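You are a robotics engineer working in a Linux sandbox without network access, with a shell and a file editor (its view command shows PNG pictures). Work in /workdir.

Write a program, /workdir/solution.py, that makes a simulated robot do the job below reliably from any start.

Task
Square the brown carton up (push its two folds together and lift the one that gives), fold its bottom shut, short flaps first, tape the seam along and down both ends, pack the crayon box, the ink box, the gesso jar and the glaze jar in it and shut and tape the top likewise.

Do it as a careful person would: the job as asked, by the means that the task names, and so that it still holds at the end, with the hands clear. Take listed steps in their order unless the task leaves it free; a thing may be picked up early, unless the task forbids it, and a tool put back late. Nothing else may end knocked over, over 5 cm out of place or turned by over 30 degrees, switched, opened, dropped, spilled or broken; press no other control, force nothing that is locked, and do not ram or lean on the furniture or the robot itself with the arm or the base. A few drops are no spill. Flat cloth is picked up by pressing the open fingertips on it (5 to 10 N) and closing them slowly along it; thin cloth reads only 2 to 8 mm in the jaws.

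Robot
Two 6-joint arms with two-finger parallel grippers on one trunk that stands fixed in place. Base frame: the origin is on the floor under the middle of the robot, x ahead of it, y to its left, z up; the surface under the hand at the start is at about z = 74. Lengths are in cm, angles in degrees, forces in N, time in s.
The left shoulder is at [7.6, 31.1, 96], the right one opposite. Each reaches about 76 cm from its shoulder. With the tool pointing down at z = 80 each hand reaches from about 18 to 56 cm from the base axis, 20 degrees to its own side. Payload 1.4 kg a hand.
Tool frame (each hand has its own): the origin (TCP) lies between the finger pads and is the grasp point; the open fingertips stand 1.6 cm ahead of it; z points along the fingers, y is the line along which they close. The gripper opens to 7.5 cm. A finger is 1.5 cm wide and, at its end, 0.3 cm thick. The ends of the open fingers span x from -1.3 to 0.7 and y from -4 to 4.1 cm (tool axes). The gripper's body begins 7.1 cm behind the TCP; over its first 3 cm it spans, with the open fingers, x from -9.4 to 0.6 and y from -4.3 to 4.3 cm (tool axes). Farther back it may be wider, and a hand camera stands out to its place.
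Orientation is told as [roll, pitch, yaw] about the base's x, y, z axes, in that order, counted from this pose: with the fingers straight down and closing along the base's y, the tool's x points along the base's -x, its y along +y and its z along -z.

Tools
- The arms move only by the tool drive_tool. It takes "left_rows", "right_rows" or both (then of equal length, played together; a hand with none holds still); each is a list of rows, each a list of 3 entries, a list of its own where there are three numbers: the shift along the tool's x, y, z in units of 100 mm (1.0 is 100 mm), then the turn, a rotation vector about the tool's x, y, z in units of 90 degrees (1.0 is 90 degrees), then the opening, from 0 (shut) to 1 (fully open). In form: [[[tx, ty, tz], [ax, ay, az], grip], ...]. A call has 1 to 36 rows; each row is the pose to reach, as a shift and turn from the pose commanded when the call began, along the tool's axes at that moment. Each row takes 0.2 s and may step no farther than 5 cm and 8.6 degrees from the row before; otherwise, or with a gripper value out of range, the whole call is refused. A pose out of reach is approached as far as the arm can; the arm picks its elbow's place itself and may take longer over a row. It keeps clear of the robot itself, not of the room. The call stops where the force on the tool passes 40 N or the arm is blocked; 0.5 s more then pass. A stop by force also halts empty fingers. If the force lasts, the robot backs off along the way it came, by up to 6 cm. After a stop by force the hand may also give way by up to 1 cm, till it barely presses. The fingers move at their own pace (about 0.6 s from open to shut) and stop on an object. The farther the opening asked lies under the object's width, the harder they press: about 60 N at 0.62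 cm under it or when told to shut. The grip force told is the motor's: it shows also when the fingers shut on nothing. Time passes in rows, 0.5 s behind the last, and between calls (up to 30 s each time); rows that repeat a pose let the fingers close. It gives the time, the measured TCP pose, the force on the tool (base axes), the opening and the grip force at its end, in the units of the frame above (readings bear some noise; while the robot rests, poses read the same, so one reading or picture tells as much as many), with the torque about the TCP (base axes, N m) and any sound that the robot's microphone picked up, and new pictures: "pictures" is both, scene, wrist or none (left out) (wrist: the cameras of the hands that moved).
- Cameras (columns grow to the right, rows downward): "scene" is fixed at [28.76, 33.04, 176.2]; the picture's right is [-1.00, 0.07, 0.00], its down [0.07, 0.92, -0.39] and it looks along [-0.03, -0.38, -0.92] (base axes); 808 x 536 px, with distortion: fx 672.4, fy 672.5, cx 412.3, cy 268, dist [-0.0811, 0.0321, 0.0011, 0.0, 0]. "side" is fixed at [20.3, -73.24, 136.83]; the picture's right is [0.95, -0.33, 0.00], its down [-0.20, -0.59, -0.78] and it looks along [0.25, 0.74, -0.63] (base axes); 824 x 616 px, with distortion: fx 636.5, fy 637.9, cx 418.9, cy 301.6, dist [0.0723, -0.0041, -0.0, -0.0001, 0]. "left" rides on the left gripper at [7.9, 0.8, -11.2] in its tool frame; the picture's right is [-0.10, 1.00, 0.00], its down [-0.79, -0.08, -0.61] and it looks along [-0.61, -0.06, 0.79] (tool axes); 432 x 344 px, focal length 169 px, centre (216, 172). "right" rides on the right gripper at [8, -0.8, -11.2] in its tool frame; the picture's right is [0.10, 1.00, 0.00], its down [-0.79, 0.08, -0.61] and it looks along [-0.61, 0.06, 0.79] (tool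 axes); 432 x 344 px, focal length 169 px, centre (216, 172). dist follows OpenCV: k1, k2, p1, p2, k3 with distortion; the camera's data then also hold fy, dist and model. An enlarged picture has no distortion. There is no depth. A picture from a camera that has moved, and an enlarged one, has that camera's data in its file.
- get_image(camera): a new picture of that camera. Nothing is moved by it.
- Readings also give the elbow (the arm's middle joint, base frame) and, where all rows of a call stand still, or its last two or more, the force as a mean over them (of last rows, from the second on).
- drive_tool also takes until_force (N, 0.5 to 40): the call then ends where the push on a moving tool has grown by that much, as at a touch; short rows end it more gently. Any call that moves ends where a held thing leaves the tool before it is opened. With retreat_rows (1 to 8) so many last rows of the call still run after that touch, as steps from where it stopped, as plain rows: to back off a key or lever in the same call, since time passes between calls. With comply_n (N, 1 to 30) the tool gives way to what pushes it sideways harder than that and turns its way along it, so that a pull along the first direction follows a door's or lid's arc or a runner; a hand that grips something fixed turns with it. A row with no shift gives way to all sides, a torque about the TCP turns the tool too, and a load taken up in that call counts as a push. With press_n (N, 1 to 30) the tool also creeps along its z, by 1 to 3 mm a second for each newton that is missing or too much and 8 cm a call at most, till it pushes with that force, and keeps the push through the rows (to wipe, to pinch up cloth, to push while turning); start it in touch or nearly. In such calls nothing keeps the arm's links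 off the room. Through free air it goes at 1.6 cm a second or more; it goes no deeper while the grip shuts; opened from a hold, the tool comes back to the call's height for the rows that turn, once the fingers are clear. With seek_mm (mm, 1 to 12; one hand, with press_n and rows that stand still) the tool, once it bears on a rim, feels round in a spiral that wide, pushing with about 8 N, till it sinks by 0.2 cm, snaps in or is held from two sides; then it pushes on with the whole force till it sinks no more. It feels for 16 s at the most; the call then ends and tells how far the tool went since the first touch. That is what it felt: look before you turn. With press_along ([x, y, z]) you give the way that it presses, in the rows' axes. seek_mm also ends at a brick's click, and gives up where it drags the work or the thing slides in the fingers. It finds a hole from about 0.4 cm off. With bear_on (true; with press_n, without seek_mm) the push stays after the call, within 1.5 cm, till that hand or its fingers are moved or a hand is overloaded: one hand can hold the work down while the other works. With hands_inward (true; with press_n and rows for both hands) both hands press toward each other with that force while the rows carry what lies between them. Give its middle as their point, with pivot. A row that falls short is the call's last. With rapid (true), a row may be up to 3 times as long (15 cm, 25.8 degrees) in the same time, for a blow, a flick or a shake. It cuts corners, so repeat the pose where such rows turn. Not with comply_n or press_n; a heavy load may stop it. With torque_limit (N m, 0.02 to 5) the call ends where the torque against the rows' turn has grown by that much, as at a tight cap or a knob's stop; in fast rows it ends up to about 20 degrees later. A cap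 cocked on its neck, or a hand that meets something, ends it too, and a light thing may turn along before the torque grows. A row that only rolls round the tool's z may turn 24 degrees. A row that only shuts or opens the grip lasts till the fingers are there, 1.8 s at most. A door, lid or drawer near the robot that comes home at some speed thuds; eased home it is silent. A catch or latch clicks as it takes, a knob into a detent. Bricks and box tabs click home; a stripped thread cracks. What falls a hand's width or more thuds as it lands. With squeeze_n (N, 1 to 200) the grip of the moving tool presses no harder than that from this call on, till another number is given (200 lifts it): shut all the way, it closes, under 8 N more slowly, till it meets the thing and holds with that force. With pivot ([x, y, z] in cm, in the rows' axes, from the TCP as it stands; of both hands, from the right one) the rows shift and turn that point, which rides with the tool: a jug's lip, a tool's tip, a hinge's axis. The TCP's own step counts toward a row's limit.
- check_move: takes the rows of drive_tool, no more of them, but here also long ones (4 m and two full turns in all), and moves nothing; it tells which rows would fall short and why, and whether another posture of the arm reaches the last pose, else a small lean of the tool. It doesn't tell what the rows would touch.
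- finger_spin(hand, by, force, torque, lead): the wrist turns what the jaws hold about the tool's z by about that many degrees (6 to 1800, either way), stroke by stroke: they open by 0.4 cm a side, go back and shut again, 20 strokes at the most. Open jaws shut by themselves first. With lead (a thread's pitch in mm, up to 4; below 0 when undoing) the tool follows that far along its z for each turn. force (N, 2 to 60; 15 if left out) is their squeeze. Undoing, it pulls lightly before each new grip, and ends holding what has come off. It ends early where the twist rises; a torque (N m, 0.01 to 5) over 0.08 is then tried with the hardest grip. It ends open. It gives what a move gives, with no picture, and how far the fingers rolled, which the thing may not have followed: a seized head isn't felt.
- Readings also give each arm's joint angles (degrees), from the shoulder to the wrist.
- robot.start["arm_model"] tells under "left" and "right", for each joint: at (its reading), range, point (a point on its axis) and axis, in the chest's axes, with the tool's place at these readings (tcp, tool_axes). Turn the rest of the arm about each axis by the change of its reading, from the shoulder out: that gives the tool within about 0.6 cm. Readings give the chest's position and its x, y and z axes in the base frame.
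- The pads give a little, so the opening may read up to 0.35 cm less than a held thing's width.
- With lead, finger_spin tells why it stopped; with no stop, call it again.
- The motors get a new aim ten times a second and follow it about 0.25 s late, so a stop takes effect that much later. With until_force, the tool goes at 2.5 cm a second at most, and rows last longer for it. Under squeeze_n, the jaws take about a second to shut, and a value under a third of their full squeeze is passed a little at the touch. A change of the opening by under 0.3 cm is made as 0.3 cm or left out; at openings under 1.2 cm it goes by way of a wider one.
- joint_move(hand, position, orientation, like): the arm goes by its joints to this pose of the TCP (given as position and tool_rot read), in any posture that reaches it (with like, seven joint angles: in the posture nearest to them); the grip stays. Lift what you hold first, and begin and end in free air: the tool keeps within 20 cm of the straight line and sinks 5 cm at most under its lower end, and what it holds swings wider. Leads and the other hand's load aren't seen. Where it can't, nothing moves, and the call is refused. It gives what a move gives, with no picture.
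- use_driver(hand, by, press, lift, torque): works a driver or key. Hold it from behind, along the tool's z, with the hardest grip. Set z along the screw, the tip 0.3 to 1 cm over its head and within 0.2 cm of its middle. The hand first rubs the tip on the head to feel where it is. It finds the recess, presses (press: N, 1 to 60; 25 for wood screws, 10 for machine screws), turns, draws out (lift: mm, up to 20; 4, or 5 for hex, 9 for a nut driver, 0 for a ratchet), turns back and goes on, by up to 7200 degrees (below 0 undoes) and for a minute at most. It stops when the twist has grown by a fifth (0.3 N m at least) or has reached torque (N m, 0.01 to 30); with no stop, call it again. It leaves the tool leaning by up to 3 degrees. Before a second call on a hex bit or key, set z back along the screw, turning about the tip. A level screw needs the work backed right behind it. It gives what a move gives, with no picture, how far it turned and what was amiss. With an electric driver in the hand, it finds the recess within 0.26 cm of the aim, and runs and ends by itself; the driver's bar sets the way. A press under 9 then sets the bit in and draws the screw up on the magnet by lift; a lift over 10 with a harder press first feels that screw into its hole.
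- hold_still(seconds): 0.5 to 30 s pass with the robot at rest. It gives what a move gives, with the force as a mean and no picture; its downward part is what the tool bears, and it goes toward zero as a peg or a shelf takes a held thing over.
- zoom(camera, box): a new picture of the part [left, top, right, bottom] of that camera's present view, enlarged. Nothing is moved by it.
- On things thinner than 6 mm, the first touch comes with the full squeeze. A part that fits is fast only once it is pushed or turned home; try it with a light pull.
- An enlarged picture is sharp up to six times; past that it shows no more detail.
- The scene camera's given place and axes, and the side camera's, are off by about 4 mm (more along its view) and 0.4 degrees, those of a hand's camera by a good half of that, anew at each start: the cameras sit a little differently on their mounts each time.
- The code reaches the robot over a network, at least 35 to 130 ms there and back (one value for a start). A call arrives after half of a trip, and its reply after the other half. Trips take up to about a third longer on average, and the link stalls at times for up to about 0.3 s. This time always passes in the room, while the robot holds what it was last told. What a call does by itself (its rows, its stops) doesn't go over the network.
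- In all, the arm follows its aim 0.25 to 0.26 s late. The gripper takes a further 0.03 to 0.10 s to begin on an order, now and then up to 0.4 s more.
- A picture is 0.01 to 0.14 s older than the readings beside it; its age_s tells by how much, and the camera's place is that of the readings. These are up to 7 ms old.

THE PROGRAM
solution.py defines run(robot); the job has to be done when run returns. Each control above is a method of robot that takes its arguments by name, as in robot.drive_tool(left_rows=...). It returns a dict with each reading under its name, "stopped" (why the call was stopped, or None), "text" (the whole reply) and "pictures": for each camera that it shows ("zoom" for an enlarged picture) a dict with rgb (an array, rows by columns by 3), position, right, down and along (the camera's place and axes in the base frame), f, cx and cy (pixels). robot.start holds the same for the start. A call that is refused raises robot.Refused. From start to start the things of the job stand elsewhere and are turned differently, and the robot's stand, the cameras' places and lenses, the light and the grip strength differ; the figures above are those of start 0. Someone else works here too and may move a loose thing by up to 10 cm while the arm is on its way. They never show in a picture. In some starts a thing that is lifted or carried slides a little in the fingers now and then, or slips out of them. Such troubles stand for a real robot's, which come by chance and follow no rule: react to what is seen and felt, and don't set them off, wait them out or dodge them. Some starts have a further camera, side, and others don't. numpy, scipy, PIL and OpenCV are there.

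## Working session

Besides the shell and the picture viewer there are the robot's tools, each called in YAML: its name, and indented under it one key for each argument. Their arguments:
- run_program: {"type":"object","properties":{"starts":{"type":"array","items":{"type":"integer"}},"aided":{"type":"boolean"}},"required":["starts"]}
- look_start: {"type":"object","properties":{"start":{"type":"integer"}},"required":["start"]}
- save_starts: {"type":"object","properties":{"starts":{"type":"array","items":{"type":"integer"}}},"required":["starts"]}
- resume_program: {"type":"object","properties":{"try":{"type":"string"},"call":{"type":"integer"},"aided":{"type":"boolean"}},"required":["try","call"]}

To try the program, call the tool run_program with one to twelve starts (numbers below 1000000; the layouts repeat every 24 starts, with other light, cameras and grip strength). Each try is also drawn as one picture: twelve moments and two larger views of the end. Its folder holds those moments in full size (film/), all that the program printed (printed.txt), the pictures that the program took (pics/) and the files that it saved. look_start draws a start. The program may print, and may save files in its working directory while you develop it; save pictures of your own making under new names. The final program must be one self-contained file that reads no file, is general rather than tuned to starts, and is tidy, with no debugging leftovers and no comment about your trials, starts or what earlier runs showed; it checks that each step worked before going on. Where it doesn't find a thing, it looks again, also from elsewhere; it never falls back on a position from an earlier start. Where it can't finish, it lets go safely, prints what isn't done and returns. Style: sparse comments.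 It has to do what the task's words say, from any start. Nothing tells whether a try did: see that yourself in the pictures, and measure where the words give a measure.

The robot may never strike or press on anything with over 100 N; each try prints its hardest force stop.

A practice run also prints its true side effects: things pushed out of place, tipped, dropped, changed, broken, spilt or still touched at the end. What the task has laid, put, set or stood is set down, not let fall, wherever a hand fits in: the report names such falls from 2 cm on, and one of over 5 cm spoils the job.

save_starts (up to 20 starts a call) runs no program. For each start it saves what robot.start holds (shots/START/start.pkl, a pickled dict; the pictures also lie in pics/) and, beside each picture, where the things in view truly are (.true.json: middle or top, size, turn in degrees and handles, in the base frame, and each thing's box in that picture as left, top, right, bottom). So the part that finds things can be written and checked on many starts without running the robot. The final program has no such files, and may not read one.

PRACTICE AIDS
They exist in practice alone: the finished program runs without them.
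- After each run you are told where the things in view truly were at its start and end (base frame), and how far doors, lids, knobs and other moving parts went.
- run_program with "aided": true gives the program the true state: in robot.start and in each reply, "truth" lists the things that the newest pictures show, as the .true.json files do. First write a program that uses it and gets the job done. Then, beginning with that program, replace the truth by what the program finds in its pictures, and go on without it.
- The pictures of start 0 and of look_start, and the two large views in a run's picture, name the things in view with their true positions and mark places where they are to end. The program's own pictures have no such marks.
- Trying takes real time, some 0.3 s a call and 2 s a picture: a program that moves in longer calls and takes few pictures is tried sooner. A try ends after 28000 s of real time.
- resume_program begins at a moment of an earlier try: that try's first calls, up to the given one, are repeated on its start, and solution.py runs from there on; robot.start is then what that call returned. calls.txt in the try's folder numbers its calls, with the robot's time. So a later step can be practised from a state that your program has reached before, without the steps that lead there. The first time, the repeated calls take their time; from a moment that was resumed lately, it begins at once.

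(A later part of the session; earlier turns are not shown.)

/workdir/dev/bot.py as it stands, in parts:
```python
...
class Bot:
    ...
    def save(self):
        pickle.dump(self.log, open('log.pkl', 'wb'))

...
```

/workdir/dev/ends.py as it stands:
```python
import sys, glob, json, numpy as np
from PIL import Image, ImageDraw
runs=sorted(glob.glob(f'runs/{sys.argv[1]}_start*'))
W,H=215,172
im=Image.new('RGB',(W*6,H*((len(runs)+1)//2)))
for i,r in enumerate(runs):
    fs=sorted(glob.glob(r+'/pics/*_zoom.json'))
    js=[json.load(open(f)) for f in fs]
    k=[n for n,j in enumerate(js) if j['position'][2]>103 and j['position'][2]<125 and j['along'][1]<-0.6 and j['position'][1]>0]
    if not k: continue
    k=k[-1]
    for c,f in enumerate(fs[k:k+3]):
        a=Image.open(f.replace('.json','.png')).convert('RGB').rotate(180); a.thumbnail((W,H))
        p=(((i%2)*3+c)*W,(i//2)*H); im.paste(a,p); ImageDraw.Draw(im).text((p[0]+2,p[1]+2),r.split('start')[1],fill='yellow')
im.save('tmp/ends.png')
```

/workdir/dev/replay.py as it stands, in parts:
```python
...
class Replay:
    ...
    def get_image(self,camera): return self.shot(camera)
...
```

```bash
cd /workdir; cat src/c_rig.py; sed -n 1,400p src/f_bench.py
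```

```text
# ---------------------------------------------------------------- moving and looking

TRUNK = [Block(np.eye(4), [-8, -46, 0], [16.4, 46, 86]), Block(np.eye(4), [-8, -3.5, 0], [-1.5, 3.5, 200])]
PARK = {'left': tool([22, 58, 100], 40, 20), 'right': tool([22, -55, 100], -40, 20)}
BOWS = sorted(product((0, -4, 4), range(-12, 13, 3), (0, 3, 6, 10)), key=norm)


def between(last, station, count):
    return [{side: blend(last[side], T, (i + 1) / count) for side, T in station.items()} for i in range(count)]


def spaced(last, stations, cm, deg):
    """Steps of at most that size from the hands' last poses through the stations."""
    steps = []
    for station in stations:
        steps += between(last, station, int((np.array([apart(last[side], T) for side, T in station.items()]) / [cm, deg]).max()) + 1)
        last = station
    return steps


class Rig:
    """The robot, spoken to in calibrated poses."""

    def __init__(self, robot):
        self.robot, self.now = robot, robot.start
        self.arm = {side: Arm(side) for side in SIGN}
        self.sent = {side: self.reading(side) for side in SIGN}
        self.grip = {side: min(1.0, self.width(side) / SPAN) for side in SIGN}
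        self.load, self.weight, self.aims = dict.fromkeys(SIGN), dict.fromkeys(SIGN, (ZERO, ZERO)), {}
        self.adrift, self.stop = set(), {}
        self.lens = {camera: View(robot.start['pictures'][camera]) for camera in ('scene', *SIGN)}
        self.mount = {side: inv(self.sent[side]) @ self.lens[side].T for side in SIGN}
        self.scene_error = np.eye(4)
        self.heard = ''

    def reading(self, side):
        R = Rotation.from_euler('xyz', self.now[side + '_tool_rot'], degrees=True).as_matrix()
        return pose(self.now[side + '_position'], R @ DOWN)

    def tcp(self, side):
        return self.arm[side].from_readings(self.reading(side), self.sent[side])

    def aim(self, side):
        return self.aims[side] if side in self.aims else self.tcp(side)

    def width(self, side):
        return self.now[side + '_grip_width']

    def balls(self, side, loaded=True):
        arm = self.arm[side]
        return arm.balls(arm.joints(self.tcp(side)), min(1.0, self.width(side) / SPAN), self.load[side] if loaded else None)

    def play(self, steps, **options):
        """Sends the hands through their poses, a step to a row, bearing what they carry."""
        told = [{side: self.arm[side].to_readings(self.arm[side].pushing(T, self.weight[side])) for side, T in step.items()} for step in steps]
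        told, self.heard = spaced(self.sent, told, 4.9, 8.5), ''
        while told:
            batch, told = told[:36], told[36:]
            rows = {side + '_rows': [[(D[:3, 3] / 10).tolist(), (rotvec(D[:3, :3]) / 90).tolist(), float(self.grip[side])]
                                     for D in (inv(self.sent[side]) @ step[side] for step in batch)] for side in batch[0]}
            try:
                self.now = self.robot.drive_tool(pictures='none', **rows, **options)
            except self.robot.Refused as refusal:
                raise Trouble(f'a move was refused: {refusal}')
            self.heard += str(self.now.get('heard') or '')
            self.stop.update({side: self.tcp(side) for side in SIGN if self.now['stopped'] or self.width(side) > 1})
            short = np.zeros(2)
            if self.now['stopped'] or 'out of reach' in self.now['text']:
                short = np.array(re.findall(r'short by ([\d.]+) cm and ([\d.]+) deg', self.now['text']) or [(9, 9)], float)
                self.adrift = set(SIGN)
            if self.now['stopped'] or (short > [1, 3]).any():
                self.sent.update({side: self.reading(side) for side in batch[0]})
                self.aims.update({side: self.tcp(side) for side in batch[0]})
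                raise Trouble(f'a move was cut short: {self.now["stopped"] or "out of reach"}')
            self.sent.update(batch[-1])
        self.aims.update(steps[-1])

    def glide(self, *stations, cm=2.5, deg=6.0, rest=0, **options):
        """Straight moves through the stations, each a pose for one hand or both."""
        for station in stations:
            for side, T in station.items():
                if self.arm[side].margin(self.arm[side].joints(T)) < 0:
                    raise Trouble(f'a pose is out of reach of the {side} arm')
        steps = [{side: self.aim(side) for side in SIGN}]
        for step in spaced(steps[0], stations, cm, deg):
            # A stretched arm has to swing its elbow far for a short step, and would stray if it hurried.
            last = steps[-1]
            swing = max(abs(self.arm[side].joints(T) - self.arm[side].joints(last[side]))[:3].max() for side, T in step.items())
            steps += between(last, step, int(swing / (4 * cm)) + 1)
        self.play(steps[1:] + steps[-1:] * rest, **options)

    def settle(self, poses, points, within=0.07):
        """Corrects the aims until each hand's point stands where its pose has it. Returns the corrections."""
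        trims = dict.fromkeys(poses, ZERO)
        for _ in range(6):
            self.glide({side: moved(T, trims[side]) for side, T in poses.items()}, cm=1.0, rest=1)
            misses = {side: at(T, points[side]) - at(self.tcp(side), points[side]) for side, T in poses.items()}
            if all(abs(miss[2]) < within and norm(miss) < 3 * within for miss in misses.values()):
                break
            trims = {side: np.clip(trims[side] + 0.8 * misses[side], -1.2, 1.2) for side in poses}
        return trims

    def jaws(self, side, grip, **options):
        self.grip[side] = grip
        self.play([{side: self.aim(side)}] * 2, **options)
        return self.width(side)

    def wait(self, seconds):
        self.now = self.robot.hold_still(seconds=seconds)

    def clearance(self, side, q, blocks, other=None, grip=None, load=None):
        balls = self.arm[side].balls(q, self.grip[side] if grip is None else grip, self.load[side] if load is None else load)
        gaps = [block.gap(balls) for block in blocks] + [block.gap(balls[:-5]) - 1 for block in TRUNK]
        return min(gaps + ([] if other is None else [ball_gap(balls, other) - 1.5]))

    def low_way(self, side, start, goal, bow):
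        """Postures that turn the hand as the joints would by themselves, but keep its load on a flat arc."""
        arm, point, shares = self.arm[side], self.weight[side][1], np.linspace(0, 1, 9)
        poses = [arm.place(start + s * (goal - start)) for s in shares]
        arc = np.linspace(at(poses[0], point), at(poses[-1], point), 9) + np.outer(np.minimum(1.4 * sin(180 * shares), 1), bow)
        return [arm.joints(moved(T, p - at(T, point))) for T, p in zip(poses, arc)]

    def route(self, side, start, goal, blocks):
        """Postures that lead round the blocks and the other arm."""
        arm, other = self.arm[side], self.balls(OTHER[side]) + [0, 0, 0, 3.5]
        room = lambda q: self.clearance(side, q, blocks, other)
        ends = [(q, room(q)) for q in (start, goal)]
        need = lambda q: min([3.0] + [gap - 0.3 + 0.06 * norm(q - end) for end, gap in ends])

        def free(a, b):
            shares = np.linspace(0, 1, int(abs(b - a).max() / 2.5) + 2)[1:]
            return all(room(q) >= need(q) for q in a + np.outer(shares, b - a))

        if free(start, goal):
            return [start, goal]
        for bow in BOWS * (self.load[side] is not None):
            way = self.low_way(side, start, goal, bow)
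            if min(map(arm.margin, way[1:-1])) > 8 and all(room(q) >= need(q) for q in way) and all(map(free, way, way[1:])):
                note('low', bow)
                return way
        random, trees = np.random.default_rng(0), ([[start]], [[goal]])
        for attempt in range(1500):
            tree, far = trees[attempt % 2], trees[1 - attempt % 2]
            q = start + (goal - start) * random.random() + random.normal(size=6) * min(45, 10 + attempt / 4)
            branch = min(tree, key=lambda b: norm(b[-1] - q))
            q = branch[-1] + (q - branch[-1]) * min(1, 40 / norm(q - branch[-1]))
            if arm.margin(q) > 5 and free(branch[-1], q):
                tree.append(branch + [q])
                link = min(far, key=lambda b: norm(b[-1] - q))
                if free(q, link[-1]):
                    way = (tree[-1] + link[::-1])[::1 if attempt % 2 == 0 else -1]
                    short, i = way[:1], 0
                    while i < len(way) - 1:
                        i = next(j for j in range(len(way) - 1, i, -1) if j == i + 1 or free(way[i], way[j]))
                        short.append(way[i])
                    return short
        raise Trouble(f'the {side} arm finds no free way')

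    def travel(self, side, T, blocks, cm=3.8, deg=7.5):
        arm = self.arm[side]
        if arm.margin(arm.joints(T)) < 0:
            raise Trouble(f'a pose is out of reach of the {side} arm')
        way = self.route(side, arm.joints(self.aim(side)), arm.joints(T), blocks)
        path = []
        for a, b in zip(way, way[1:]):
            probe = [arm.place(q) for q in np.linspace(a, b, 11)]
            count = int(10 * (np.array([apart(A, B) for A, B in zip(probe, probe[1:])]) / [cm, deg]).max()) + 1
            path += [arm.place(q) for q in np.linspace(a, b, count + 1)[1:]]
        self.play([{side: T} for T in path + path[-1:]])
        if side in self.adrift:
            self.anchor(side)

    def anchor(self, side):
        """After a stop the pose that the arm was last told is unknown; an absolute move sets it anew."""
        T = self.sent[side]
        angles = Rotation.from_matrix(T[:3, :3] @ DOWN).as_euler('xyz', degrees=True)
        try:
            self.now = self.robot.joint_move(hand=side, position=T[:3, 3].tolist(), orientation=angles.tolist(),
                                             like=list(self.now[side + '_joint angles']))
            self.adrift.discard(side)
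        except self.robot.Refused:
            pass

    def camera_pose(self, camera):
        if camera == 'scene':
            return self.lens[camera].T @ self.scene_error
        return self.tcp(camera) @ self.mount[camera] @ self.arm[camera].mount

    def view(self, camera, target=None, radius=None):
        """A new picture; with a target, enlarged to that radius round it."""
        T = self.camera_pose(camera)
        if target is None:
            picture = self.robot.get_image(camera=camera)['pictures'][camera]
        else:
            whole = self.lens[camera].at(T)
            half = np.clip(radius * whole.scale(target) / whole.size[1], 0.08, 0.5) * whole.size
            middle = np.clip(whole.pixels(target), half, whole.size - half)
            box = np.r_[middle - half, middle + half].astype(int).tolist()
            picture = self.robot.zoom(camera=camera, box=box)['pictures']['zoom']
        return View(picture, T, np.vstack([self.balls(side, False) for side in SIGN]))




# ---------------------------------------------------------------- the bench: what is where

UNSEEN = [Block(np.eye(4), [15, -100, 0], [150, 100, 80]), Block(pose([53, 0, 74], rot(EY, 30)), [0, -60, 0], [20, 25, 34])]
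FOUND = 0.3


def best(options, merit, enough):
    """The first option that is good enough, else the best one, each with its merit before it."""
    found = (-np.inf, None)
    for option in options:
        found = max(found, (merit(option), option), key=lambda entry: entry[0])
        if found[0] >= enough:
            break
    return found


def choose(options, merit, enough, what):
    value, option = best(options, merit, enough)
    if value < -1:
        raise Trouble(f'there is no room or reach to {what}')
    return option


class Touched:
    """A shape that the fingertips may touch, and the rest of the arm not."""

    def __init__(self, shape):
        self.gap = lambda balls: shape.gap(balls[balls[:, 3] > 1.05])


class Bench:
    def __init__(self, robot):
        self.rig = Rig(robot)
        self.carton, self.gun, self.leaflet, self.loose = Carton(), tape_gun()[0], Leaflet(), [ways[0] for ways in goods()]
        self.table, self.mat, self.front, self.right = 74.0, None, None, None

    def survey(self):
        views = calibrate(self.rig, UNSEEN)
        votes, grid = colour_plan(views, 'mat', self.table)
        cells = grid[ndimage.binary_opening(votes > 0.6)]
        if len(cells) < 300:
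            raise Trouble('the mat is not to be seen')
        self.mat = np.array([cells.min(0), cells.max(0)])
        self.front, self.right = self.mat[0]
        things = [self.carton, self.gun, *self.loose]
        for thing in things:
            self.discover(thing, views)
        self.table = np.median([thing.fit(views, 0, 0, steps=[*thing.steps[:3], 1])[0][3] for thing in things[1:]]) + 0.05
        self.leaflet.x[:2] = self.front + 31, self.mat[:, 1].mean()
        for thing in things + [self.leaflet]:
            thing.x[3] = self.table
        self.leaflet.x, quality = self.leaflet.fit(views, 12, 15)
        if quality < FOUND:
            self.see(self.leaflet)

    def inland(self, P):
        """How far points lie inside the mat's edges."""
        return np.minimum(P[..., :2] - self.mat[0], self.mat[1] - P[..., :2]).min(-1)

    def others(self, thing):
        return [other for other in [self.carton, self.gun, *self.loose] if other.name != thing.name and other.x[3]]

    def fit(self, thing, views, reach, turn):
        """Like the thing's own fit, but minding what hides it, where the others are and where the mat ends."""
        taken = [other.x[:2] for other in self.others(thing) if other is not self.carton]
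        x, quality = thing.fit(views, reach, turn, self.carton.parts() if self.carton in self.others(thing) else [], taken=taken)
        alone = all(norm(x[:2] - place) > 3 for place in taken)
        return x, quality * alone * (1 if self.inland(x) > -5 or thing.name == self.gun.name else 0.6)

    def discover(self, thing, views):
        """Seeks a thing all over the table, by its colour first."""
        middle = np.array([self.front + 16, -15, self.table])
        for attempt in range(3):
            votes, grid = colour_plan(views, thing.colour, self.table + thing.top)
            for other in self.others(thing):
                votes[(norm(grid[:, :, None] - other.shape().faces[::2, :2]) < 2).any(2)] = 0
            votes = ndimage.uniform_filter(votes * (0.4 + (self.inland(grid) >= 0)), (24, 30) if thing is self.carton else 5)
            fits = []
            for _ in range(4 + 4 * attempt):
                thing.x = np.r_[grid.reshape(-1, 2)[votes.argmax()], 0, self.table, thing.x[4:]]
                votes[norm(grid - thing.x[:2]) < 7] = 0
                fits.append(self.fit(thing, views, *((7, 60) if thing is self.carton else (3.5, 180))))
                thing.x, quality = max(fits, key=lambda entry: entry[1])
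                if quality > 1.5 * FOUND:
                    break
            if quality > FOUND:
                return
            views = views + self.look_round(middle + [0, 25 * (-1) ** attempt, 0], 45, 30 * attempt)
        raise Trouble(f'the {thing.name} is not to be seen')

    def blocks(self, carton=True):
        """What a travelling hand keeps clear of: the table with all that is low, the leaflet and the carton."""
        if not self.leaflet.x[3]:
            return UNSEEN
        K = self.carton.frame()
        outline = at(inv(K), self.carton.shape().edges)
        blocks = [Block(np.eye(4), [self.front - 3, -100, 0], [150, 100, self.table + 5]), self.board()]
        return blocks + [Block(K, outline.min(0), outline.max(0))] * carton

    def board(self):
        return Block(self.leaflet.frame(), [0, -21, -25], [30.2, 21, 0])

    def neighbours(self, *others):
        """What a working hand keeps clear of."""
        return [self.board()] + [thing.shape() for thing in [self.gun, self.carton, *self.loose] if thing not in others]

    def merit(self, side, poses, blocks, grip=0.0, other=None, load=None):
        """The least room, in cm, that these poses leave to the blocks and to the joints' ends."""
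        arm = self.rig.arm[side]
        return min(min(arm.margin(q) / 3 - 1, self.rig.clearance(side, q, blocks, other, grip, load)) for q in map(arm.joints, poses))

    def travel(self, side, T):
        self.rig.travel(side, T, self.blocks())

    def watch(self, side, target, home, slants=(45, 35, 55, 25), glance=0):
        """Takes a hand to where its camera sees the target from about the bearing `home`, by `glance` to its left."""
        rig, blocks, other = self.rig, self.blocks(), self.rig.balls(OTHER[side]) + [0, 0, 0, 5]
        options = [tool(target + far * rot(EZ, way) @ rot(EY, slant)[:, 2], way + 180 - glance, slant - 14, point=rig.mount[side][:3, 3])
                   for way in home + np.array([0, 20, -20, 45, -45, 75, -75]) for slant in slants for far in (40, 34, 46, 28)]
        room, T = best(options, lambda T: self.merit(side, [T], blocks, rig.grip[side], other), 3)
        self.travel(side, T if room > 0 else PARK[side])

    def look(self, target, radius):
        """Pictures from each camera that has the target before it."""
        rig, views = self.rig, []
        for camera, lens in rig.lens.items():
            view = lens.at(rig.camera_pose(camera))
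            if (abs(view.pixels(target) / view.size - 0.5) < 0.5).all() and (camera == 'scene' or norm(view.eye - target) < 60):
                views.append(rig.view(camera, target, radius))
        return views or [rig.view('scene')]

    def look_round(self, target, radius, swerve=0):
        for side in SIGN:
            if self.rig.load[side] is None and norm(self.rig.arm[side].base - target) < 78:
                self.watch(side, target, bearing(self.rig.arm[side].base - target) - SIGN[side] * (20 - swerve))
        return self.look(target, radius)

    def see(self, thing, reach=11, views=None):
        """Finds a thing near where it was, if need be from elsewhere. Returns the pictures that showed it."""
        middle = thing.shape().middle
        radius = reach + norm(thing.shape().edges - middle).max() * 0.8
        views = views or self.look(middle, radius)
        for looks, swerve in enumerate((0, 40, -30, None)):
            x, quality = self.fit(thing, views, reach, 60 if looks else 20)
            if quality > FOUND - 0.025 * looks * (thing is self.carton):
                thing.x = x
                return views
            if swerve is not None:
                views = self.look_round(middle, radius + 10, swerve)
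        if not thing.colour:
            raise Trouble(f'the {thing.name} is not to be seen')
        self.discover(thing, views + [self.rig.view('scene')])
        return views

    def park(self, *sides):
        for side in sides:
            self.travel(side, PARK[side])

    def hover(self, thing, poses):
        """Takes hands to their poses(), which depend on where the thing is, until it is seen to have stayed there."""
        for _ in range(4):
            before, aims = thing.frame(), poses()
            for side, T in aims.items():
                self.travel(side, T)
            self.see(thing)
            shift, turn = apart(before, thing.frame())
            if shift < 2 and turn < 10:
                for side, T in poses().items():
                    if np.max(np.array(apart(self.rig.aim(side), T)) / [2, 10]) > 1:
                        self.travel(side, T)
                return
        raise Trouble(f'the {thing.name} does not stay in its place')

    def inspect(self, flaps=(), corner=False):
        """Looks the carton over, with the hands out of the way, and measures the angles named."""
        carton = self.carton
        views = self.look_round(carton.shape().middle, 28)
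        if corner:
            fits = []
            for carton.x[4] in (90, 70, 45, 20, 2):
                fits.append(carton.fit(views, 12, 21))
            carton.x = max(fits, key=lambda entry: entry[1])[0]
        carton.x = carton.fit(views, 9, 21)[0]
        for flap in flaps:
            carton.scan(views, [flap], np.arange(-18, 95, 4))
        self.see(carton, 2, views)
        return views

    def spots(self, lying, wish=(41, -12), yaws=(0,)):
        """Places (x, y, yaw) near the wish that leave the squared carton room to lie or to stand, the best first."""
        depth = 2 * FLAP + HEIGHT if lying else WIDTH + 1
        others = np.vstack([thing.shape().edges for thing in [self.gun, self.leaflet, *self.loose]])
        others = others[others[:, 2] < self.table + 5.5]

        def worth(p):
            beyond = abs(at(inv(level([*p[:2], 0], p[2])), others)[:, :2]) - np.array([depth, LENGTH + 1]) / 2
            room = (norm(np.maximum(beyond, 0)) + np.minimum(beyond.max(1), 0)).min()
            return 4 * min(room, 2) + 0.6 * min(room, 4.5) + 1.5 * min(p[0] - 7.5 - self.front, 0) - 0.4 * norm(p[:2] - wish)

        places = sorted(np.array(list(product(np.arange(35.0, 54), np.arange(-28.0, -4, 1.5), yaws))), key=worth, reverse=True)
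        return [p for p in places[:100 * len(yaws)] if worth(p) > worth(places[0]) - 5]

    def ranked(self, room, wish, yaws):
        """Those places, led by the ones that have enough room(spot) for a step."""
        return sorted(self.spots(False, wish, yaws), key=lambda spot: max(1 - room(spot), 0))

    def withdraw(self):
        """Opens the jaws a little and backs empty hands away from what they may touch."""
        rig = self.rig
        for side in SIGN:
            T = rig.tcp(side)
            if rig.load[side] is None and rig.clearance(side, rig.arm[side].joints(T), self.blocks()) < 1:
                rig.jaws(side, min(1.0, max(rig.grip[side], rig.width(side) / SPAN + 0.15)))
                options = [moved(T, 3 * unit(rise * EZ - T[:3, 2])) for rise in (0.3, 1, 0)]
                rig.glide({side: T}, {side: max(options, key=lambda T: self.merit(side, [T], []))}, cm=1.5)
```

View /workdir/runs/094_start619/film/10_1030s.png

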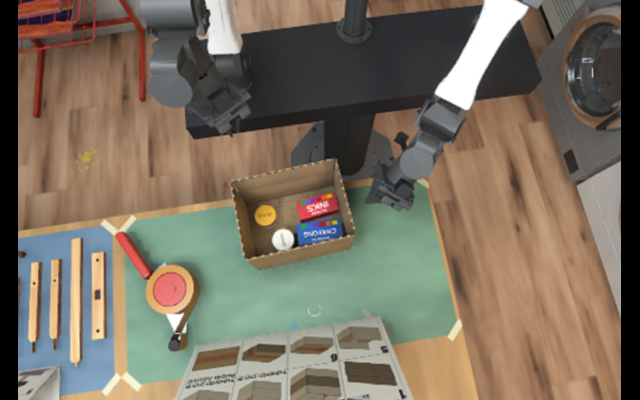

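```bash
cd /workdir; sed -n '430,500p' runs/094_start619/calls.txt | cut -c1-100 | paste - - - -; ls runs/094_start619/pics | grep png | tail -45 | tr '\n' ' '; grep -n -i "stances\|calib\|make room" runs/095_start619/notes.txt | cut -c1-250
```

```text
430 997.9 s zoom	431 998.0 s zoom	432 1003.2 s drive_tool	433 1007.0 s drive_tool
434 1008.3 s drive_tool	435 1009.8 s drive_tool	436 1011.1 s drive_tool	437 1012.5 s drive_tool
438 1015.6 s drive_tool	439 1016.5 s joint_move	440 1018.6 s drive_tool	441 1019.5 s joint_move
442 1019.7 s zoom	443 1019.9 s zoom	444 1020.0 s zoom	445 1030.2 s drive_tool
446 1033.5 s drive_tool	447 1033.6 s zoom	448 1033.8 s zoom	449 1033.9 s zoom
450 1038.2 s drive_tool	451 1041.1 s drive_tool	452 1045.1 s drive_tool	453 1047.0 s drive_tool
454 1048.4 s drive_tool	455 1050.9 s drive_tool	456 1053.4 s drive_tool	457 1053.5 s zoom
458 1053.7 s zoom	459 1053.9 s zoom	460 1061.2 s drive_tool	461 1064.5 s drive_tool
462 1064.6 s zoom	463 1064.8 s zoom	464 1065.0 s zoom	465 1072.1 s drive_tool
466 1073.4 s drive_tool	467 1074.6 s drive_tool	468 1076.1 s drive_tool	469 1077.6 s drive_tool
470 1080.3 s drive_tool	471 1081.2 s joint_move	472 1083.0 s drive_tool	473 1083.9 s joint_move
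474 1084.1 s zoom	475 1084.2 s zoom	476 1084.4 s zoom	477 1094.7 s drive_tool
478 1098.0 s drive_tool	479 1098.1 s zoom	480 1098.3 s zoom	481 1098.5 s zoom
482 1105.8 s drive_tool	483 1107.1 s drive_tool	484 1108.6 s drive_tool	485 1109.8 s drive_tool
486 1111.1 s drive_tool	487 1113.8 s drive_tool	488 1114.7 s joint_move	489 1116.6 s drive_tool
490 1117.5 s joint_move	491 1117.7 s zoom	492 1117.9 s zoom	493 1118.0 s zoom
494 1129.5 s drive_tool	495 1133.0 s drive_tool	496 1133.2 s zoom	497 1133.3 s zoom
498 1136.1 s drive_tool	499 1137.6 s drive_tool	500 1138.6 s drive_tool	
408_zoom.png 409_zoom.png 423_zoom.png 424_zoom.png 425_zoom.png 428_zoom.png 429_zoom.png 439_zoom.png 441_zoom.png 442_zoom.png 456_zoom.png 459_zoom.png 460_zoom.png 461_zoom.png 472_zoom.png 473_zoom.png 474_zoom.png 477_zoom.png 478_zoom.png 479_zoom.png 490_zoom.png 491_zoom.png 492_zoom.png 496_zoom.png 497_zoom.png 498_zoom.png 506_zoom.png 507_zoom.png 508_zoom.png 511_zoom.png 512_zoom.png 513_zoom.png 523_zoom.png 524_zoom.png 525_zoom.png 529_zoom.png 530_zoom.png 531_zoom.png 541_zoom.png 542_zoom.png 543_zoom.png 546_zoom.png 547_zoom.png 558_zoom.png 559_zoom.png 16:#83 t199    . stances [ 41. -19.   0.] ((62, -5), 40, 0) ((62, 5), 40, 0)
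22:#98 t248    . stances (22, 17, -0.5) (30, 25, -0.5)
53:#219 t563    . stances [ 41. -19.   0.] ((30, 30), 40, 0.6) ((30, 30), 48, 0.85)
57:#234 t595    . stances [ 41. -19.   0.] ((62, -5), 40, 0) ((62, -5), 40, 0)
63:#249 t643    . stances [ 41.  -23.5  10. ] ((62, -5), 40, 0) ((62, 5), 33, 0)
129:#405 t979    . stances (22, 17, -0.5) (22, 17, -0.5)
```

```bash
cd /workdir; python3 dev/ends.py 094; sed -n '86,100p' runs/094_start619/calls.txt | paste - - - -; cat dev/mk2.py; sed -n 1,200p src/a_geometry.py
```

```text
86 217.6 s drive_tool	87 217.7 s zoom	88 217.9 s zoom	89 218.0 s zoom
90 234.7 s drive_tool	91 238.0 s drive_tool	92 238.2 s zoom	93 238.3 s zoom
94 238.5 s zoom	95 246.4 s drive_tool	96 247.7 s drive_tool	97 249.1 s drive_tool
98 250.4 s drive_tool	99 251.7 s drive_tool	100 254.7 s drive_tool	
"""mk2.py LAST [RUN FIRST] [extra.py]"""
import sys,glob,pickle,base64
a=[x for x in sys.argv[1:] if not x.endswith('.py')]; ex=[x for x in sys.argv[1:] if x.endswith('.py')]
src=''.join(open(f).read() for f in sorted(glob.glob('/workdir/src/*.py')))+open('/workdir/dev/tail.py').read()+''.join('\n\n'+open(f).read() for f in ex)
last=int(a[0]); first=base=0; state=''
if len(a)>1:
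    run=glob.glob(f'/workdir/runs/{a[1]}*')[0]; first=int(a[2])
    base,blob=pickle.load(open(run+'/log.pkl','rb'))['marks'][first]; state=base64.b64encode(blob).decode()
    print('resume',run.split('/')[-1],'call',base)
open('/workdir/solution.py','w').write(src+f'\nFIRST, LAST, BASE, STATE = {first}, {last}, {base}, {state!r}\n')
compile(open('/workdir/solution.py').read(),'solution.py','exec')
"""Squares up a carton, tapes its bottom, packs the paint kit in it and tapes the top.

Lengths are in cm, angles in degrees, forces in N. Poses are 4 x 4 matrices in the base frame,
as the cameras see it once arms and cameras have been calibrated against each other.
"""
import re
from copy import deepcopy
from itertools import product

import cv2
import numpy as np
from scipy import ndimage
from scipy.spatial.transform import Rotation

EX, EY, EZ = np.eye(3)
ZERO = np.zeros(3)
DOWN = np.diag([-1.0, 1.0, -1.0])
SIGN = {'left': 1.0, 'right': -1.0}
OTHER = {'left': 'right', 'right': 'left'}


class Trouble(Exception):
    """A step did not go as planned."""


# ---------------------------------------------------------------- geometry

def norm(v):
    return np.linalg.norm(v, axis=-1)


def unit(v):
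    return np.asarray(v, float) / norm(v)[..., None]


def sin(a):
    return np.sin(np.radians(a))


def cos(a):
    return np.cos(np.radians(a))


def bearing(v):
    return np.degrees(np.arctan2(v[1], v[0]))


def wrap(a, period=360.0):
    return (a + period / 2) % period - period / 2


def rot(axis, angle=1.0):
    return cv2.Rodrigues(np.asarray(axis, float) * np.radians(angle))[0]


def rotvec(R):
    return np.degrees(Rotation.from_matrix(R).as_rotvec())


def pose(p=(0, 0, 0), R=np.eye(3)):
    T = np.eye(4)
    T[:3, :3], T[:3, 3] = R, p
    return T


def level(p, yaw=0.0):
    return pose(p, rot(EZ, yaw))


def nudge(x):
    return pose(x[:3], rot(x[3:]))


def inv(T):
    return pose(-T[:3, :3].T @ T[:3, 3], T[:3, :3].T)


def at(T, p):
    return np.asarray(p, float) @ T[:3, :3].T + T[:3, 3]


def moved(T, shift):
    return pose(T[:3, 3] + shift, T[:3, :3])


def apart(A, B):
    """The distance and the turn between two poses."""
    trace = np.trace(A[:3, :3].T @ B[:3, :3])
    return norm(A[:3, 3] - B[:3, 3]), np.degrees(np.arccos(np.clip((trace - 1) / 2, -1, 1)))


def blend(A, B, s):
    return pose(A[:3, 3] * (1 - s) + B[:3, 3] * s, A[:3, :3] @ rot(rotvec(A[:3, :3].T @ B[:3, :3]), s))


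def axes(z, x):
    z = unit(z)
    x = unit(x - z * np.dot(x, z))
    return np.column_stack([x, np.cross(z, x), z])


def tool(p, yaw=0.0, pitch=0.0, roll=0.0, twist=0.0, point=(0, 0, 0)):
    """The tool with its `point` at p; from straight down, pitch points it ahead and roll to the left."""
    R = rot(EZ, yaw) @ rot(EY, -pitch) @ rot(EX, roll) @ DOWN @ rot(EZ, twist)
    return pose(p - R @ point, R)


def carried(T, balls):
    return np.column_stack([at(T, balls[:, :3]), balls[:, 3]])


def beads(a, b, radius, count):
    return np.column_stack([np.linspace(a, b, count), np.full(count, radius)])


def ball_gap(A, B):
    return (norm(A[:, None, :3] - B[None, :, :3]) - A[:, None, 3] - B[None, :, 3]).min()


class Block:
    """A box to keep clear of."""

    def __init__(self, T, low, high):
        self.back, self.low, self.high = inv(T), np.array(low, float), np.array(high, float)

    def gap(self, balls):
        P = at(self.back, balls[:, :3])
        out = np.maximum(self.low - P, P - self.high)
        return (norm(np.maximum(out, 0)) + np.minimum(out.max(1), 0) - balls[:, 3]).min()


# ---------------------------------------------------------------- arms

FINGER = np.array([(0, 0.15, 1.1, 0.55), (-0.6, 0.4, -0.6, 1.0), (-0.8, 0.7, -2.6, 1.3), (-3.0, 0.7, -2.8, 1.2),
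                   (-1.0, 1.2, -5.2, 1.6), (-5.0, 1.0, -4.8, 1.5), (-8.2, 1.2, -6.2, 1.7)])
PALM = np.array([(x, y, -8.2, 2.0) for x in (-7.6, -4.4, -1.2) for y in (-2.6, 2.6)]
                + [(-4.4, 0, -12, 3.2), (-4.4, 0, -16.6, 3.8), (8.5, 0, -12, 2.4), (5, 0, -13.2, 1.2), (1.5, 0, -14, 1.2)])
SPAN = 7.5
TIP = np.array([0, 0, 1.6])


def hand_balls(grip):
    finger = FINGER + [0, grip * SPAN / 2, 0, 0]
    return np.vstack([finger, finger * [1, -1, 1, 1], PALM])


class Arm:
    """Kinematics, softness and calibration of one arm. Joints: turn, shoulder, elbow, pitch, swing, roll."""
    UPPER, FORE, BEND, WRIST, HAND, OFFSET = 26.4, 25.22, 13.76, 7.39, 16.64, 4.39
    LOW = np.array([-148.0, -88, 24, -88, 2, -118])
    HIGH = np.array([173.0, 118, 175, 88, 178, 118])
    # Degrees per N m: what the motors give, and what gives behind them without showing in the readings.
    GIVE = np.degrees(1 / np.array([350, 350, 350, 13.5, 13.5, 10]))
    FLEX = np.array([0, 0.04, 0.04, 0.25, 0.75, 1.0])

    def __init__(self, side):
        self.sign = -SIGN[side]
        self.base = np.array([6.0, 30.0 * SIGN[side], 96.0])
        self.calibrate(np.zeros(18))

    def calibrate(self, x):
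        self.offsets, self.mount = x[:6], nudge(x[6:12])
        self.stand = pose(self.base) @ nudge(x[12:]) @ pose(-self.base)

    def links(self, q):
        """A point on each joint's axis, those axes and the tool, for an ideal arm."""
        s, turned = self.sign, rot(EZ, self.sign * q[0])
        pitched = turned @ rot(EY, q[1] + q[2] + q[3])
        shoulder = self.base + 2.0 * turned[:, 0]
        elbow = shoulder + self.UPPER * turned @ rot(EY, q[1])[:, 2]
        wrist = elbow + self.FORE * turned @ rot(EY, q[1] + q[2] - self.BEND)[:, 2]
        swing = wrist + self.WRIST * pitched[:, 2]
        R = pitched @ rot(EX, s * (q[4] - 90)) @ rot(EZ, s * q[5])
        return (np.array([self.base, shoulder, elbow, wrist, swing, swing]),
                np.array([s * EZ, *[turned[:, 1]] * 3, s * pitched[:, 0], s * R[:, 2]]),
                pose(swing + R @ [self.OFFSET, 0, self.HAND], R))

    def ideal_joints(self, T):
        s, R = self.sign, T[:3, :3]
        v = T[:3, 3] - R @ [self.OFFSET, 0, self.HAND] - self.base
        M = rot(EZ, -bearing(v)) @ R
        pitch = 110 + wrap(bearing([M[2, 2], M[0, 2]]) - 110)
        out, up = norm(v[:2]) - 2.0 - self.WRIST * sin(pitch), v[2] - self.WRIST * cos(pitch)
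        stretch = (out ** 2 + up ** 2 - self.UPPER ** 2 - self.FORE ** 2) / (2 * self.UPPER * self.FORE)
        knee = np.degrees(np.arccos(np.clip(stretch, -1, 1)))
        shoulder = bearing([up, out]) - bearing([self.UPPER + self.FORE * cos(knee), self.FORE * sin(knee)])
        elbow = knee + self.BEND - 100 * max(stretch - 1, 0)
        swing = 90 - s * np.degrees(np.arcsin(np.clip(M[1, 2], -1, 1)))
        return np.array([s * bearing(v), shoulder, elbow, pitch - shoulder - elbow, swing, s * bearing([M[1, 1], M[1, 0]])])

    def joints(self, T):
        return self.ideal_joints(inv(self.stand) @ T)

    def place(self, q):
        return self.stand @ self.links(q)[2]

    def sag(self, q):
        P, A, T = self.links(q)
        masses = [(1.0, (P[1] + P[2]) / 2, 2), (1.0, (P[2] + P[3]) / 2, 3), (0.5, P[4], 4), (0.9, at(T, [-3, 0, -10]), 6)]
        lever = sum(kg * (p - P) * (np.arange(6) < above)[:, None] for kg, p, above in masses)
```

View /workdir/tmp/ends.png

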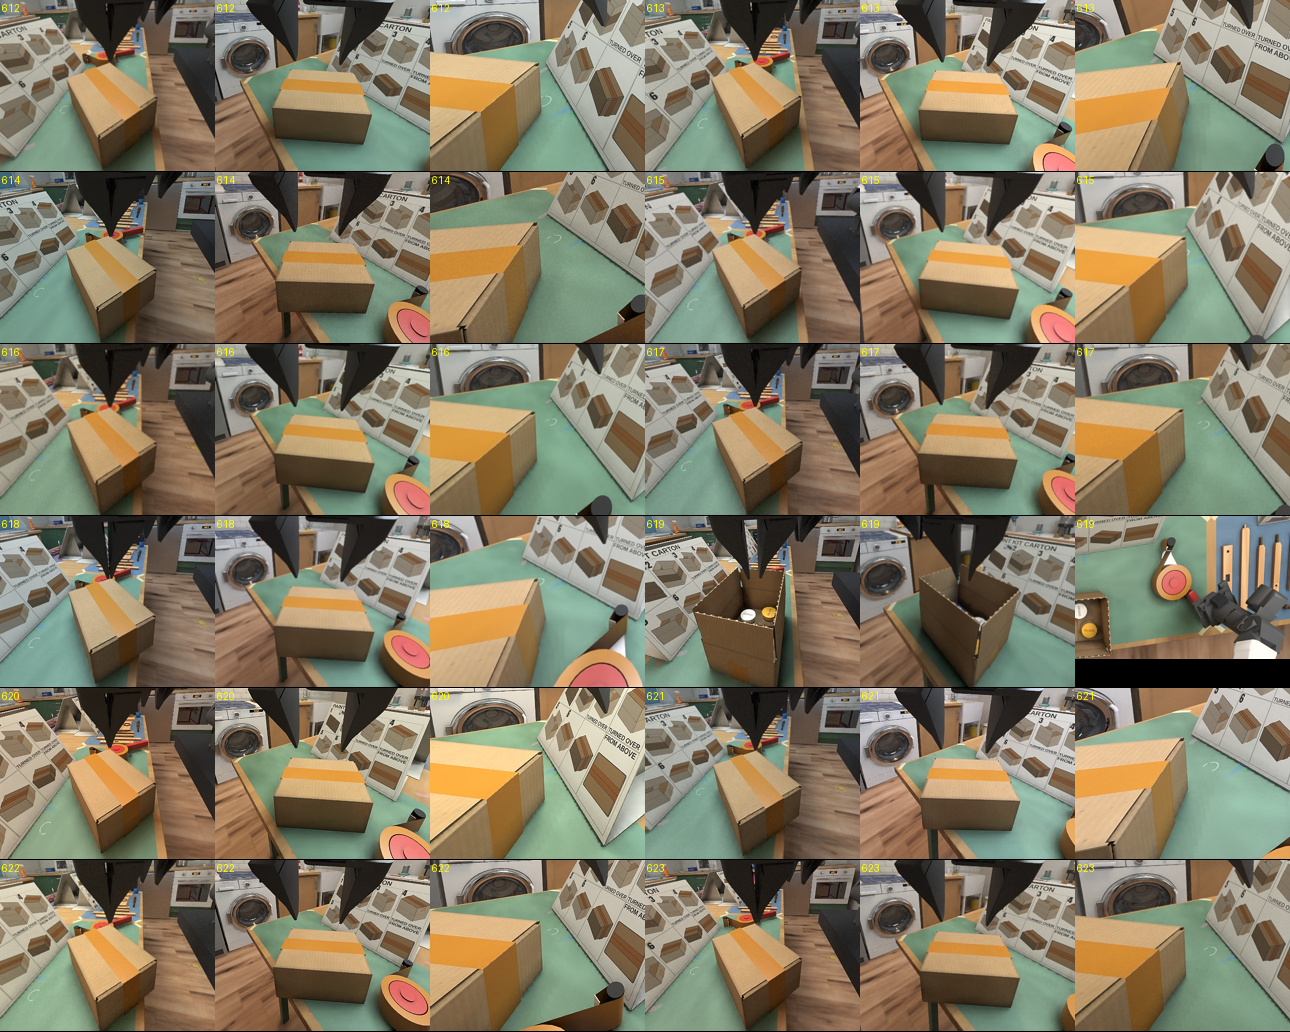

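```bash
cd /workdir; cat > solution.py <<'EOF'
import pickle, numpy as np
from PIL import Image
def run(robot):
    s=robot.start
    print(s['text'][:1800])
    print(s.get('truth'))
    out={'start':{k:v for k,v in s.items()}}
    for cam in ('scene','left','right','side'):
        try:
            r=robot.get_image(camera=cam)
            out[cam]=r
            Image.fromarray(np.uint8(r['pictures'][cam]['rgb'])).save(f'probe_{cam}.png')
            if cam=='scene': print([t for t in r.get('truth',[]) if 'carton' in str(t)[:60]])
        except Exception as e: print(cam,e)
    pickle.dump(out,open('probe.pkl','wb'))
EOF
```

```text
(no output)
```

resume_program:
  try: "094_start619"
  call: 95
  aided: true

```text
start 619: the program ran to its end; ended at 248 s after 4 calls; force stops 1, the hardest at 45 N; side effects: kit carton left bottom is still touched; kit carton right bottom is still touched; picture: runs/096_start619/film.png
truly, at the start (base frame, cm): brown carton middle [42.1, -18.9, 74.2], turned -69.0 degrees; crayon box middle [40.7, 8.4, 75.2], turned -151.0 degrees; brown carton inside top [37.9, -20.6, 82.3], turned -69.0 degrees; ink box middle [60.3, -0.8, 75.8], turned -171.0 degrees; gesso jar middle [41.1, -0.5, 76.0], turned -92.0 degrees; glaze jar middle [54.1, 6.4, 76.0], turned -4.0 degrees; brown carton left bottom flap middle [32.8, -19.3, 74.8], turned to 0.0 degrees (shut 90.0, open 0.0); brown carton front bottom flap middle [33.6, -22.3, 74.2], turned to 0.0 degrees (shut 90.0, open 0.0); brown carton left wall middle [41.0, -16.1, 74.8], turned to 2.0 degrees (shut 90.0, open 0.0); brown carton back bottom flap middle [39.3, -37.2, 75.1], turned to 0.0 degrees (shut 90.0, open 0.0); brown carton back wall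 middle [47.9, -33.9, 75.1], turned to 178.0 degrees (shut 90.0, open 0.0); brown carton right bottom flap middle [40.8, -39.8, 74.5], turned to -0.0 degrees (shut 90.0, open 0.0); brown carton left top flap middle [49.1, -13.0, 74.8], turned to 0.0 degrees (shut 90.0, open 0.0); brown carton front top flap middle [50.6, -15.6, 74.2], turned to 0.0 degrees (shut 90.0, open 0.0); brown carton right wall middle [49.0, -36.7, 74.5], turned to 2.0 degrees (shut 90.0, open 0.0); brown carton back top flap middle [56.4, -30.5, 75.1], turned to 0.0 degrees (shut 90.0, open 0.0)
truly, at the end (base frame, cm): brown carton middle [40.0, -18.9, 87.0], turned -73.0 degrees; crayon box middle [40.7, 8.4, 75.2], turned -151.0 degrees; brown carton inside top [47.9, -16.5, 91.4], turned -73.0 degrees; ink box middle [60.3, -0.8, 75.8], turned -171.0 degrees; gesso jar middle [41.1, -0.5, 76.0], turned -92.0 degrees; glaze jar middle [54.1, 6.4, 76.0], turned -4.0 degrees; brown carton left bottom flap middle [45.7, -10.4, 92.7], turned to 74.5 degrees (shut 90.0, open 0.0); brown carton right bottom flap middle [50.6, -24.1, 92.7], turned to 74.7 degrees (shut 90.0, open 0.0); brown carton front bottom flap middle [39.1, -19.2, 96.0], turned to -16.2 degrees (shut 90.0, open 0.0); brown carton right wall middle [51.3, -28.0, 86.9], turned to 84.0 degrees (shut 90.0, open 0.0); brown carton left wall middle [44.8, -6.6, 86.9], turned to 84.0 degrees (shut 90.0, open 0.0); brown carton back bottom flap middle [57.3, -15.4, 95.7], turned to -16.5 degrees (shut 90.0, open 0.0); brown carton back wall middle [56.1, -15.7, 86.8], turned to 96.0 degrees (shut 90.0, open 0.0); brown carton right top flap middle [51.2, -28.1, 78.2], turned to -0.8 degrees (shut 90.0, open 0.0); brown carton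 left top flap middle [44.7, -6.7, 78.2], turned to 1.0 degrees (shut 90.0, open 0.0); brown carton front top flap middle [39.3, -19.1, 78.0], turned to -9.2 degrees (shut 90.0, open 0.0)
truly, parts that move: brown carton left bottom flap turns from 90 (shut) to 0 (open) degrees: 0 at the start, 0 to 74.5 on the way, 74.5 at the end; brown carton front bottom flap turns from 90 (shut) to 0 (open) degrees: 0 at the start, -16.2 to 0 on the way, -16.2 at the end; brown carton left wall turns from 90 (shut) to 0 (open) degrees: 2 at the start, 2 to 135 on the way, 84 at the end; brown carton back bottom flap turns from 90 (shut) to 0 (open) degrees: 0 at the start, -16.5 to 0 on the way, -16.5 at the end; brown carton back wall turns from 90 (shut) to 0 (open) degrees: 178 at the start, 45 to 178 on the way, 96 at the end; brown carton right bottom flap turns from 90 (shut) to 0 (open) degrees: -0 at the start, -0 to 74.7 on the way, 74.7 at the end; brown carton left top flap turns from 90 (shut) to 0 (open) degrees: 0 at the start, 0 to 1 on the way, 1 at the end; brown carton front top flap turns from 90 (shut) to 0 (open) degrees: 0 at the start, -9.2 to 1.1 on the way, -9.2 at the end
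, -19.1, 78.0], 'handles': [[38.7, -19.3, 74.8]], 'moves': 'turns', 'axis': [0.29, -0.96, 0.0], 'pivot': [39.9, -18.9, 82.0], 'now': -9.2, 'shut_open': [90.0, 0.0]}]
[{'name': 'brown carton', 'centre': [40.0, -18.9, 87.0], 'size': [22.0, 10.1, 0.4], 'yaw': -73.0, 'tilt': 91, 'foot_top_z': [82.0, 92.1]}, {'name': 'brown carton inside', 'top': [47.9, -16.5, 91.4], 'size': [20.8, 14.8], 'yaw': -73.0}, {'name': 'brown carton left bottom flap', 'centre': [45.7, -10.4, 92.7], 'handles': [[48.8, -13.0, 93.5]], 'moves': 'turns', 'axis': [0.98, 0.19, -0.02], 'pivot': [44.9, -6.6, 91.6], 'now': 74.4, 'shut_open': [90.0, 0.0]}, {'name': 'brown carton right bottom flap', 'centre': [50.6, -24.2, 92.7], 'handles': [[47.5, -21.6, 93.5]], 'moves': 'turns', 'axis': [-0.98, -0.19, 0.02], 'pivot': [51.4, -28.0, 91.6], 'now': 74.7, 'shut_open': [90.0, 0.0]}, {'name': 'brown carton front bottom flap', 'centre': [39.1, -19.2, 96.0], 'handles': [[37.2, -16.0, 99.1]], 'moves': 'turns', 'axis': [-0.29, 0.96, 0.0], 'pivot': [40.1, -18.9, 92.1], 'now': -16.2, 'shut_open': [90.0, 0.0]}, {'name': 'brown carton right wall', 'centre': [51.3, -28.0, 86.9], 'moves': 'turns', 'axis': [0.02, 0.0, 1.0], 'pivot': [43.4, -29.4, 87.0], 'now': 84.0, 'shut_open': [90.0, 0.0]}, {'name': 'brown carton left wall', 'centre': [44.8, -6.6, 86.9], 'moves': 'turns', 'axis': [0.02, 0.0, 1.0], 'pivot': [52.7, -5.3, 86.8], 'now': 84.0, 'shut_open': [90.0, 0.0]}, {'name': 'brown carton back bottom flap', 'centre': [57.3, -15.4, 95.7], 'handles': [[59.3, -18.5, 98.8]], 'moves': 'turns', 'axis': [0.29, -0.96, 0.0], 'pivot': [56.2, -15.7, 91.8], 'now': -16.5, 'shut_open': [90.0, 0.0]}, {'name': 'brown carton back wall', 'centre': [56.1, -15.7, 86.8], 'moves': 'turns', 'axis': [0.02, 0.0, 1.0], 'pivot': [59.1, -26.3, 86.8], 'now':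 96.0, 'shut_open': [90.0, 0.0]}, {'name': 'brown carton right top flap', 'centre': [51.2, -28.1, 78.2], 'handles': [[51.1, -28.2, 74.9]], 'moves': 'turns', 'axis': [0.98, 0.19, -0.02], 'pivot': [51.2, -28.1, 82.2], 'now': -0.8, 'shut_open': [90.0, 0.0]}, {'name': 'brown carton left top flap', 'centre': [44.7, -6.7, 78.2], 'handles': [[44.7, -6.8, 74.9]], 'moves': 'turns', 'axis': [-0.98, -0.19, 0.02], 'pivot': [44.8, -6.6, 82.2], 'now': 1.0, 'shut_open': [90.0, 0.0]}, {'name': 'brown carton front top flap', 'centre': [39.3, -19.1, 78.0], 'handles': [[38.7, -19.3, 74.8]], 'moves': 'turns', 'axis': [0.29, -0.96, 0.0], 'pivot': [40.0, -18.9, 82.0], 'now': -9.2, 'shut_open': [90.0, 0.0]}]
```

```bash
cd /workdir; head -c 1900 runs/096_start619/printed.txt; ls runs/096_start619; python3 -c "
from PIL import Image
r='runs/096_start619/'
a=Image.open(r+'probe_scene.png'); l=Image.open(r+'probe_left.png'); rr=Image.open(r+'probe_right.png')
im=Image.new('RGB',(808+432,688)); im.paste(a,(0,0)); im.paste(l.rotate(180),(808,0)); im.paste(rr.rotate(180),(808,344)); im.save('tmp/ov.png')"
```

```text
time: 246.4
left_position: [44.28, -13.18, 96.11]
left_tool_rot: [-22.1, -34.6, 9.5]
left_contact_force: [-0.1, 3.7, 6.7]
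left_torque: [0.03, 0.02, -0.04]
left_grip_width: 0.0
left_grasp_force: 44.9
left_joint angles: [49.6, 43.0, 0.0, 56.5, 42.6, 105.0, 47.0]
left_elbow: [19.01, 14.79, 115.28]
right_position: [46.9, -24.28, 94.32]
right_tool_rot: [28.8, -40.1, 1.8]
right_contact_force: [-2.9, -5.6, 7.6]
right_torque: [-0.02, 0.0, 0.05]
right_grip_width: 0.0
right_grasp_force: 43.7
right_joint angles: [-4.0, 10.4, 0.0, 111.3, 20.9, 57.5, -5.3]
right_elbow: [12.71, -30.5, 122.0]
left joints allow a turn about the tool's z of: [170.0, -70.0]
right joints allow a turn about the tool's z of: [130.0, -110.0]
chest position: [-0.04, 0.02, 96.0]
chest axes: [[1.0, 0.0, 0.0002], [0.0, 1.0, -0.0001], [-0.0002, 0.0001, 1.0]]
stops so far: 1, the hardest at 45 N
stopped in row 20 (right hand): the force on the tool passed its limit at 45 N (the readings are from after the stop); the commanded pose is now the measured one
[{'name': 'brown carton', 'centre': [40.0, -18.9, 87.0], 'size': [22.0, 10.1, 0.4], 'yaw': -73.0, 'tilt': 91, 'foot_top_z': [82.0, 92.1]}, {'name': 'crayon box', 'centre': [40.7, 8.4, 75.2], 'size': [10.5, 5.0, 2.4], 'yaw': -151.0, 'tilt': 0, 'foot_top_z': [74.0, 76.4]}, {'name': 'brown carton inside', 'top': [47.9, -16.5, 91.4], 'size': [20.8, 14.8], 'yaw': -73.0}, {'name': 'ink box', 'centre': [60.3, -0.8, 75.8], 'size': [9.5, 4.5, 3.6], 'yaw': -171.0, 'tilt': 0, 'foot_top_z': [74.0, 77.6]}, {'name': 'gesso jar', 'centre': [41.1, -0.5, 76.0], 'size': [5.0, 5.0, 4.0], 'yaw': -92.0, 'tilt': 0, 'foot_top_z': [74.0, 78.0]}, {'name': 'glaze jar', 'centre': [54.1, 6.4, 76.0], 'size': [5.0, 5.0, 4.0], 'yaw': -4.0, 'tilt': 0, 'foot_top_z': [74.0, 78.0]}, {'name': 'brown carton left bottom flap', 'centre': [45.7, -10.4, 92.7], 'handles': [[48.8, -13.0, 93.5]], 'moves':calls.txt
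film
film.png
pics
printed.txt
probe.pkl
probe_left.png
probe_right.png
probe_scene.png
probe_side.png
solution.py
```

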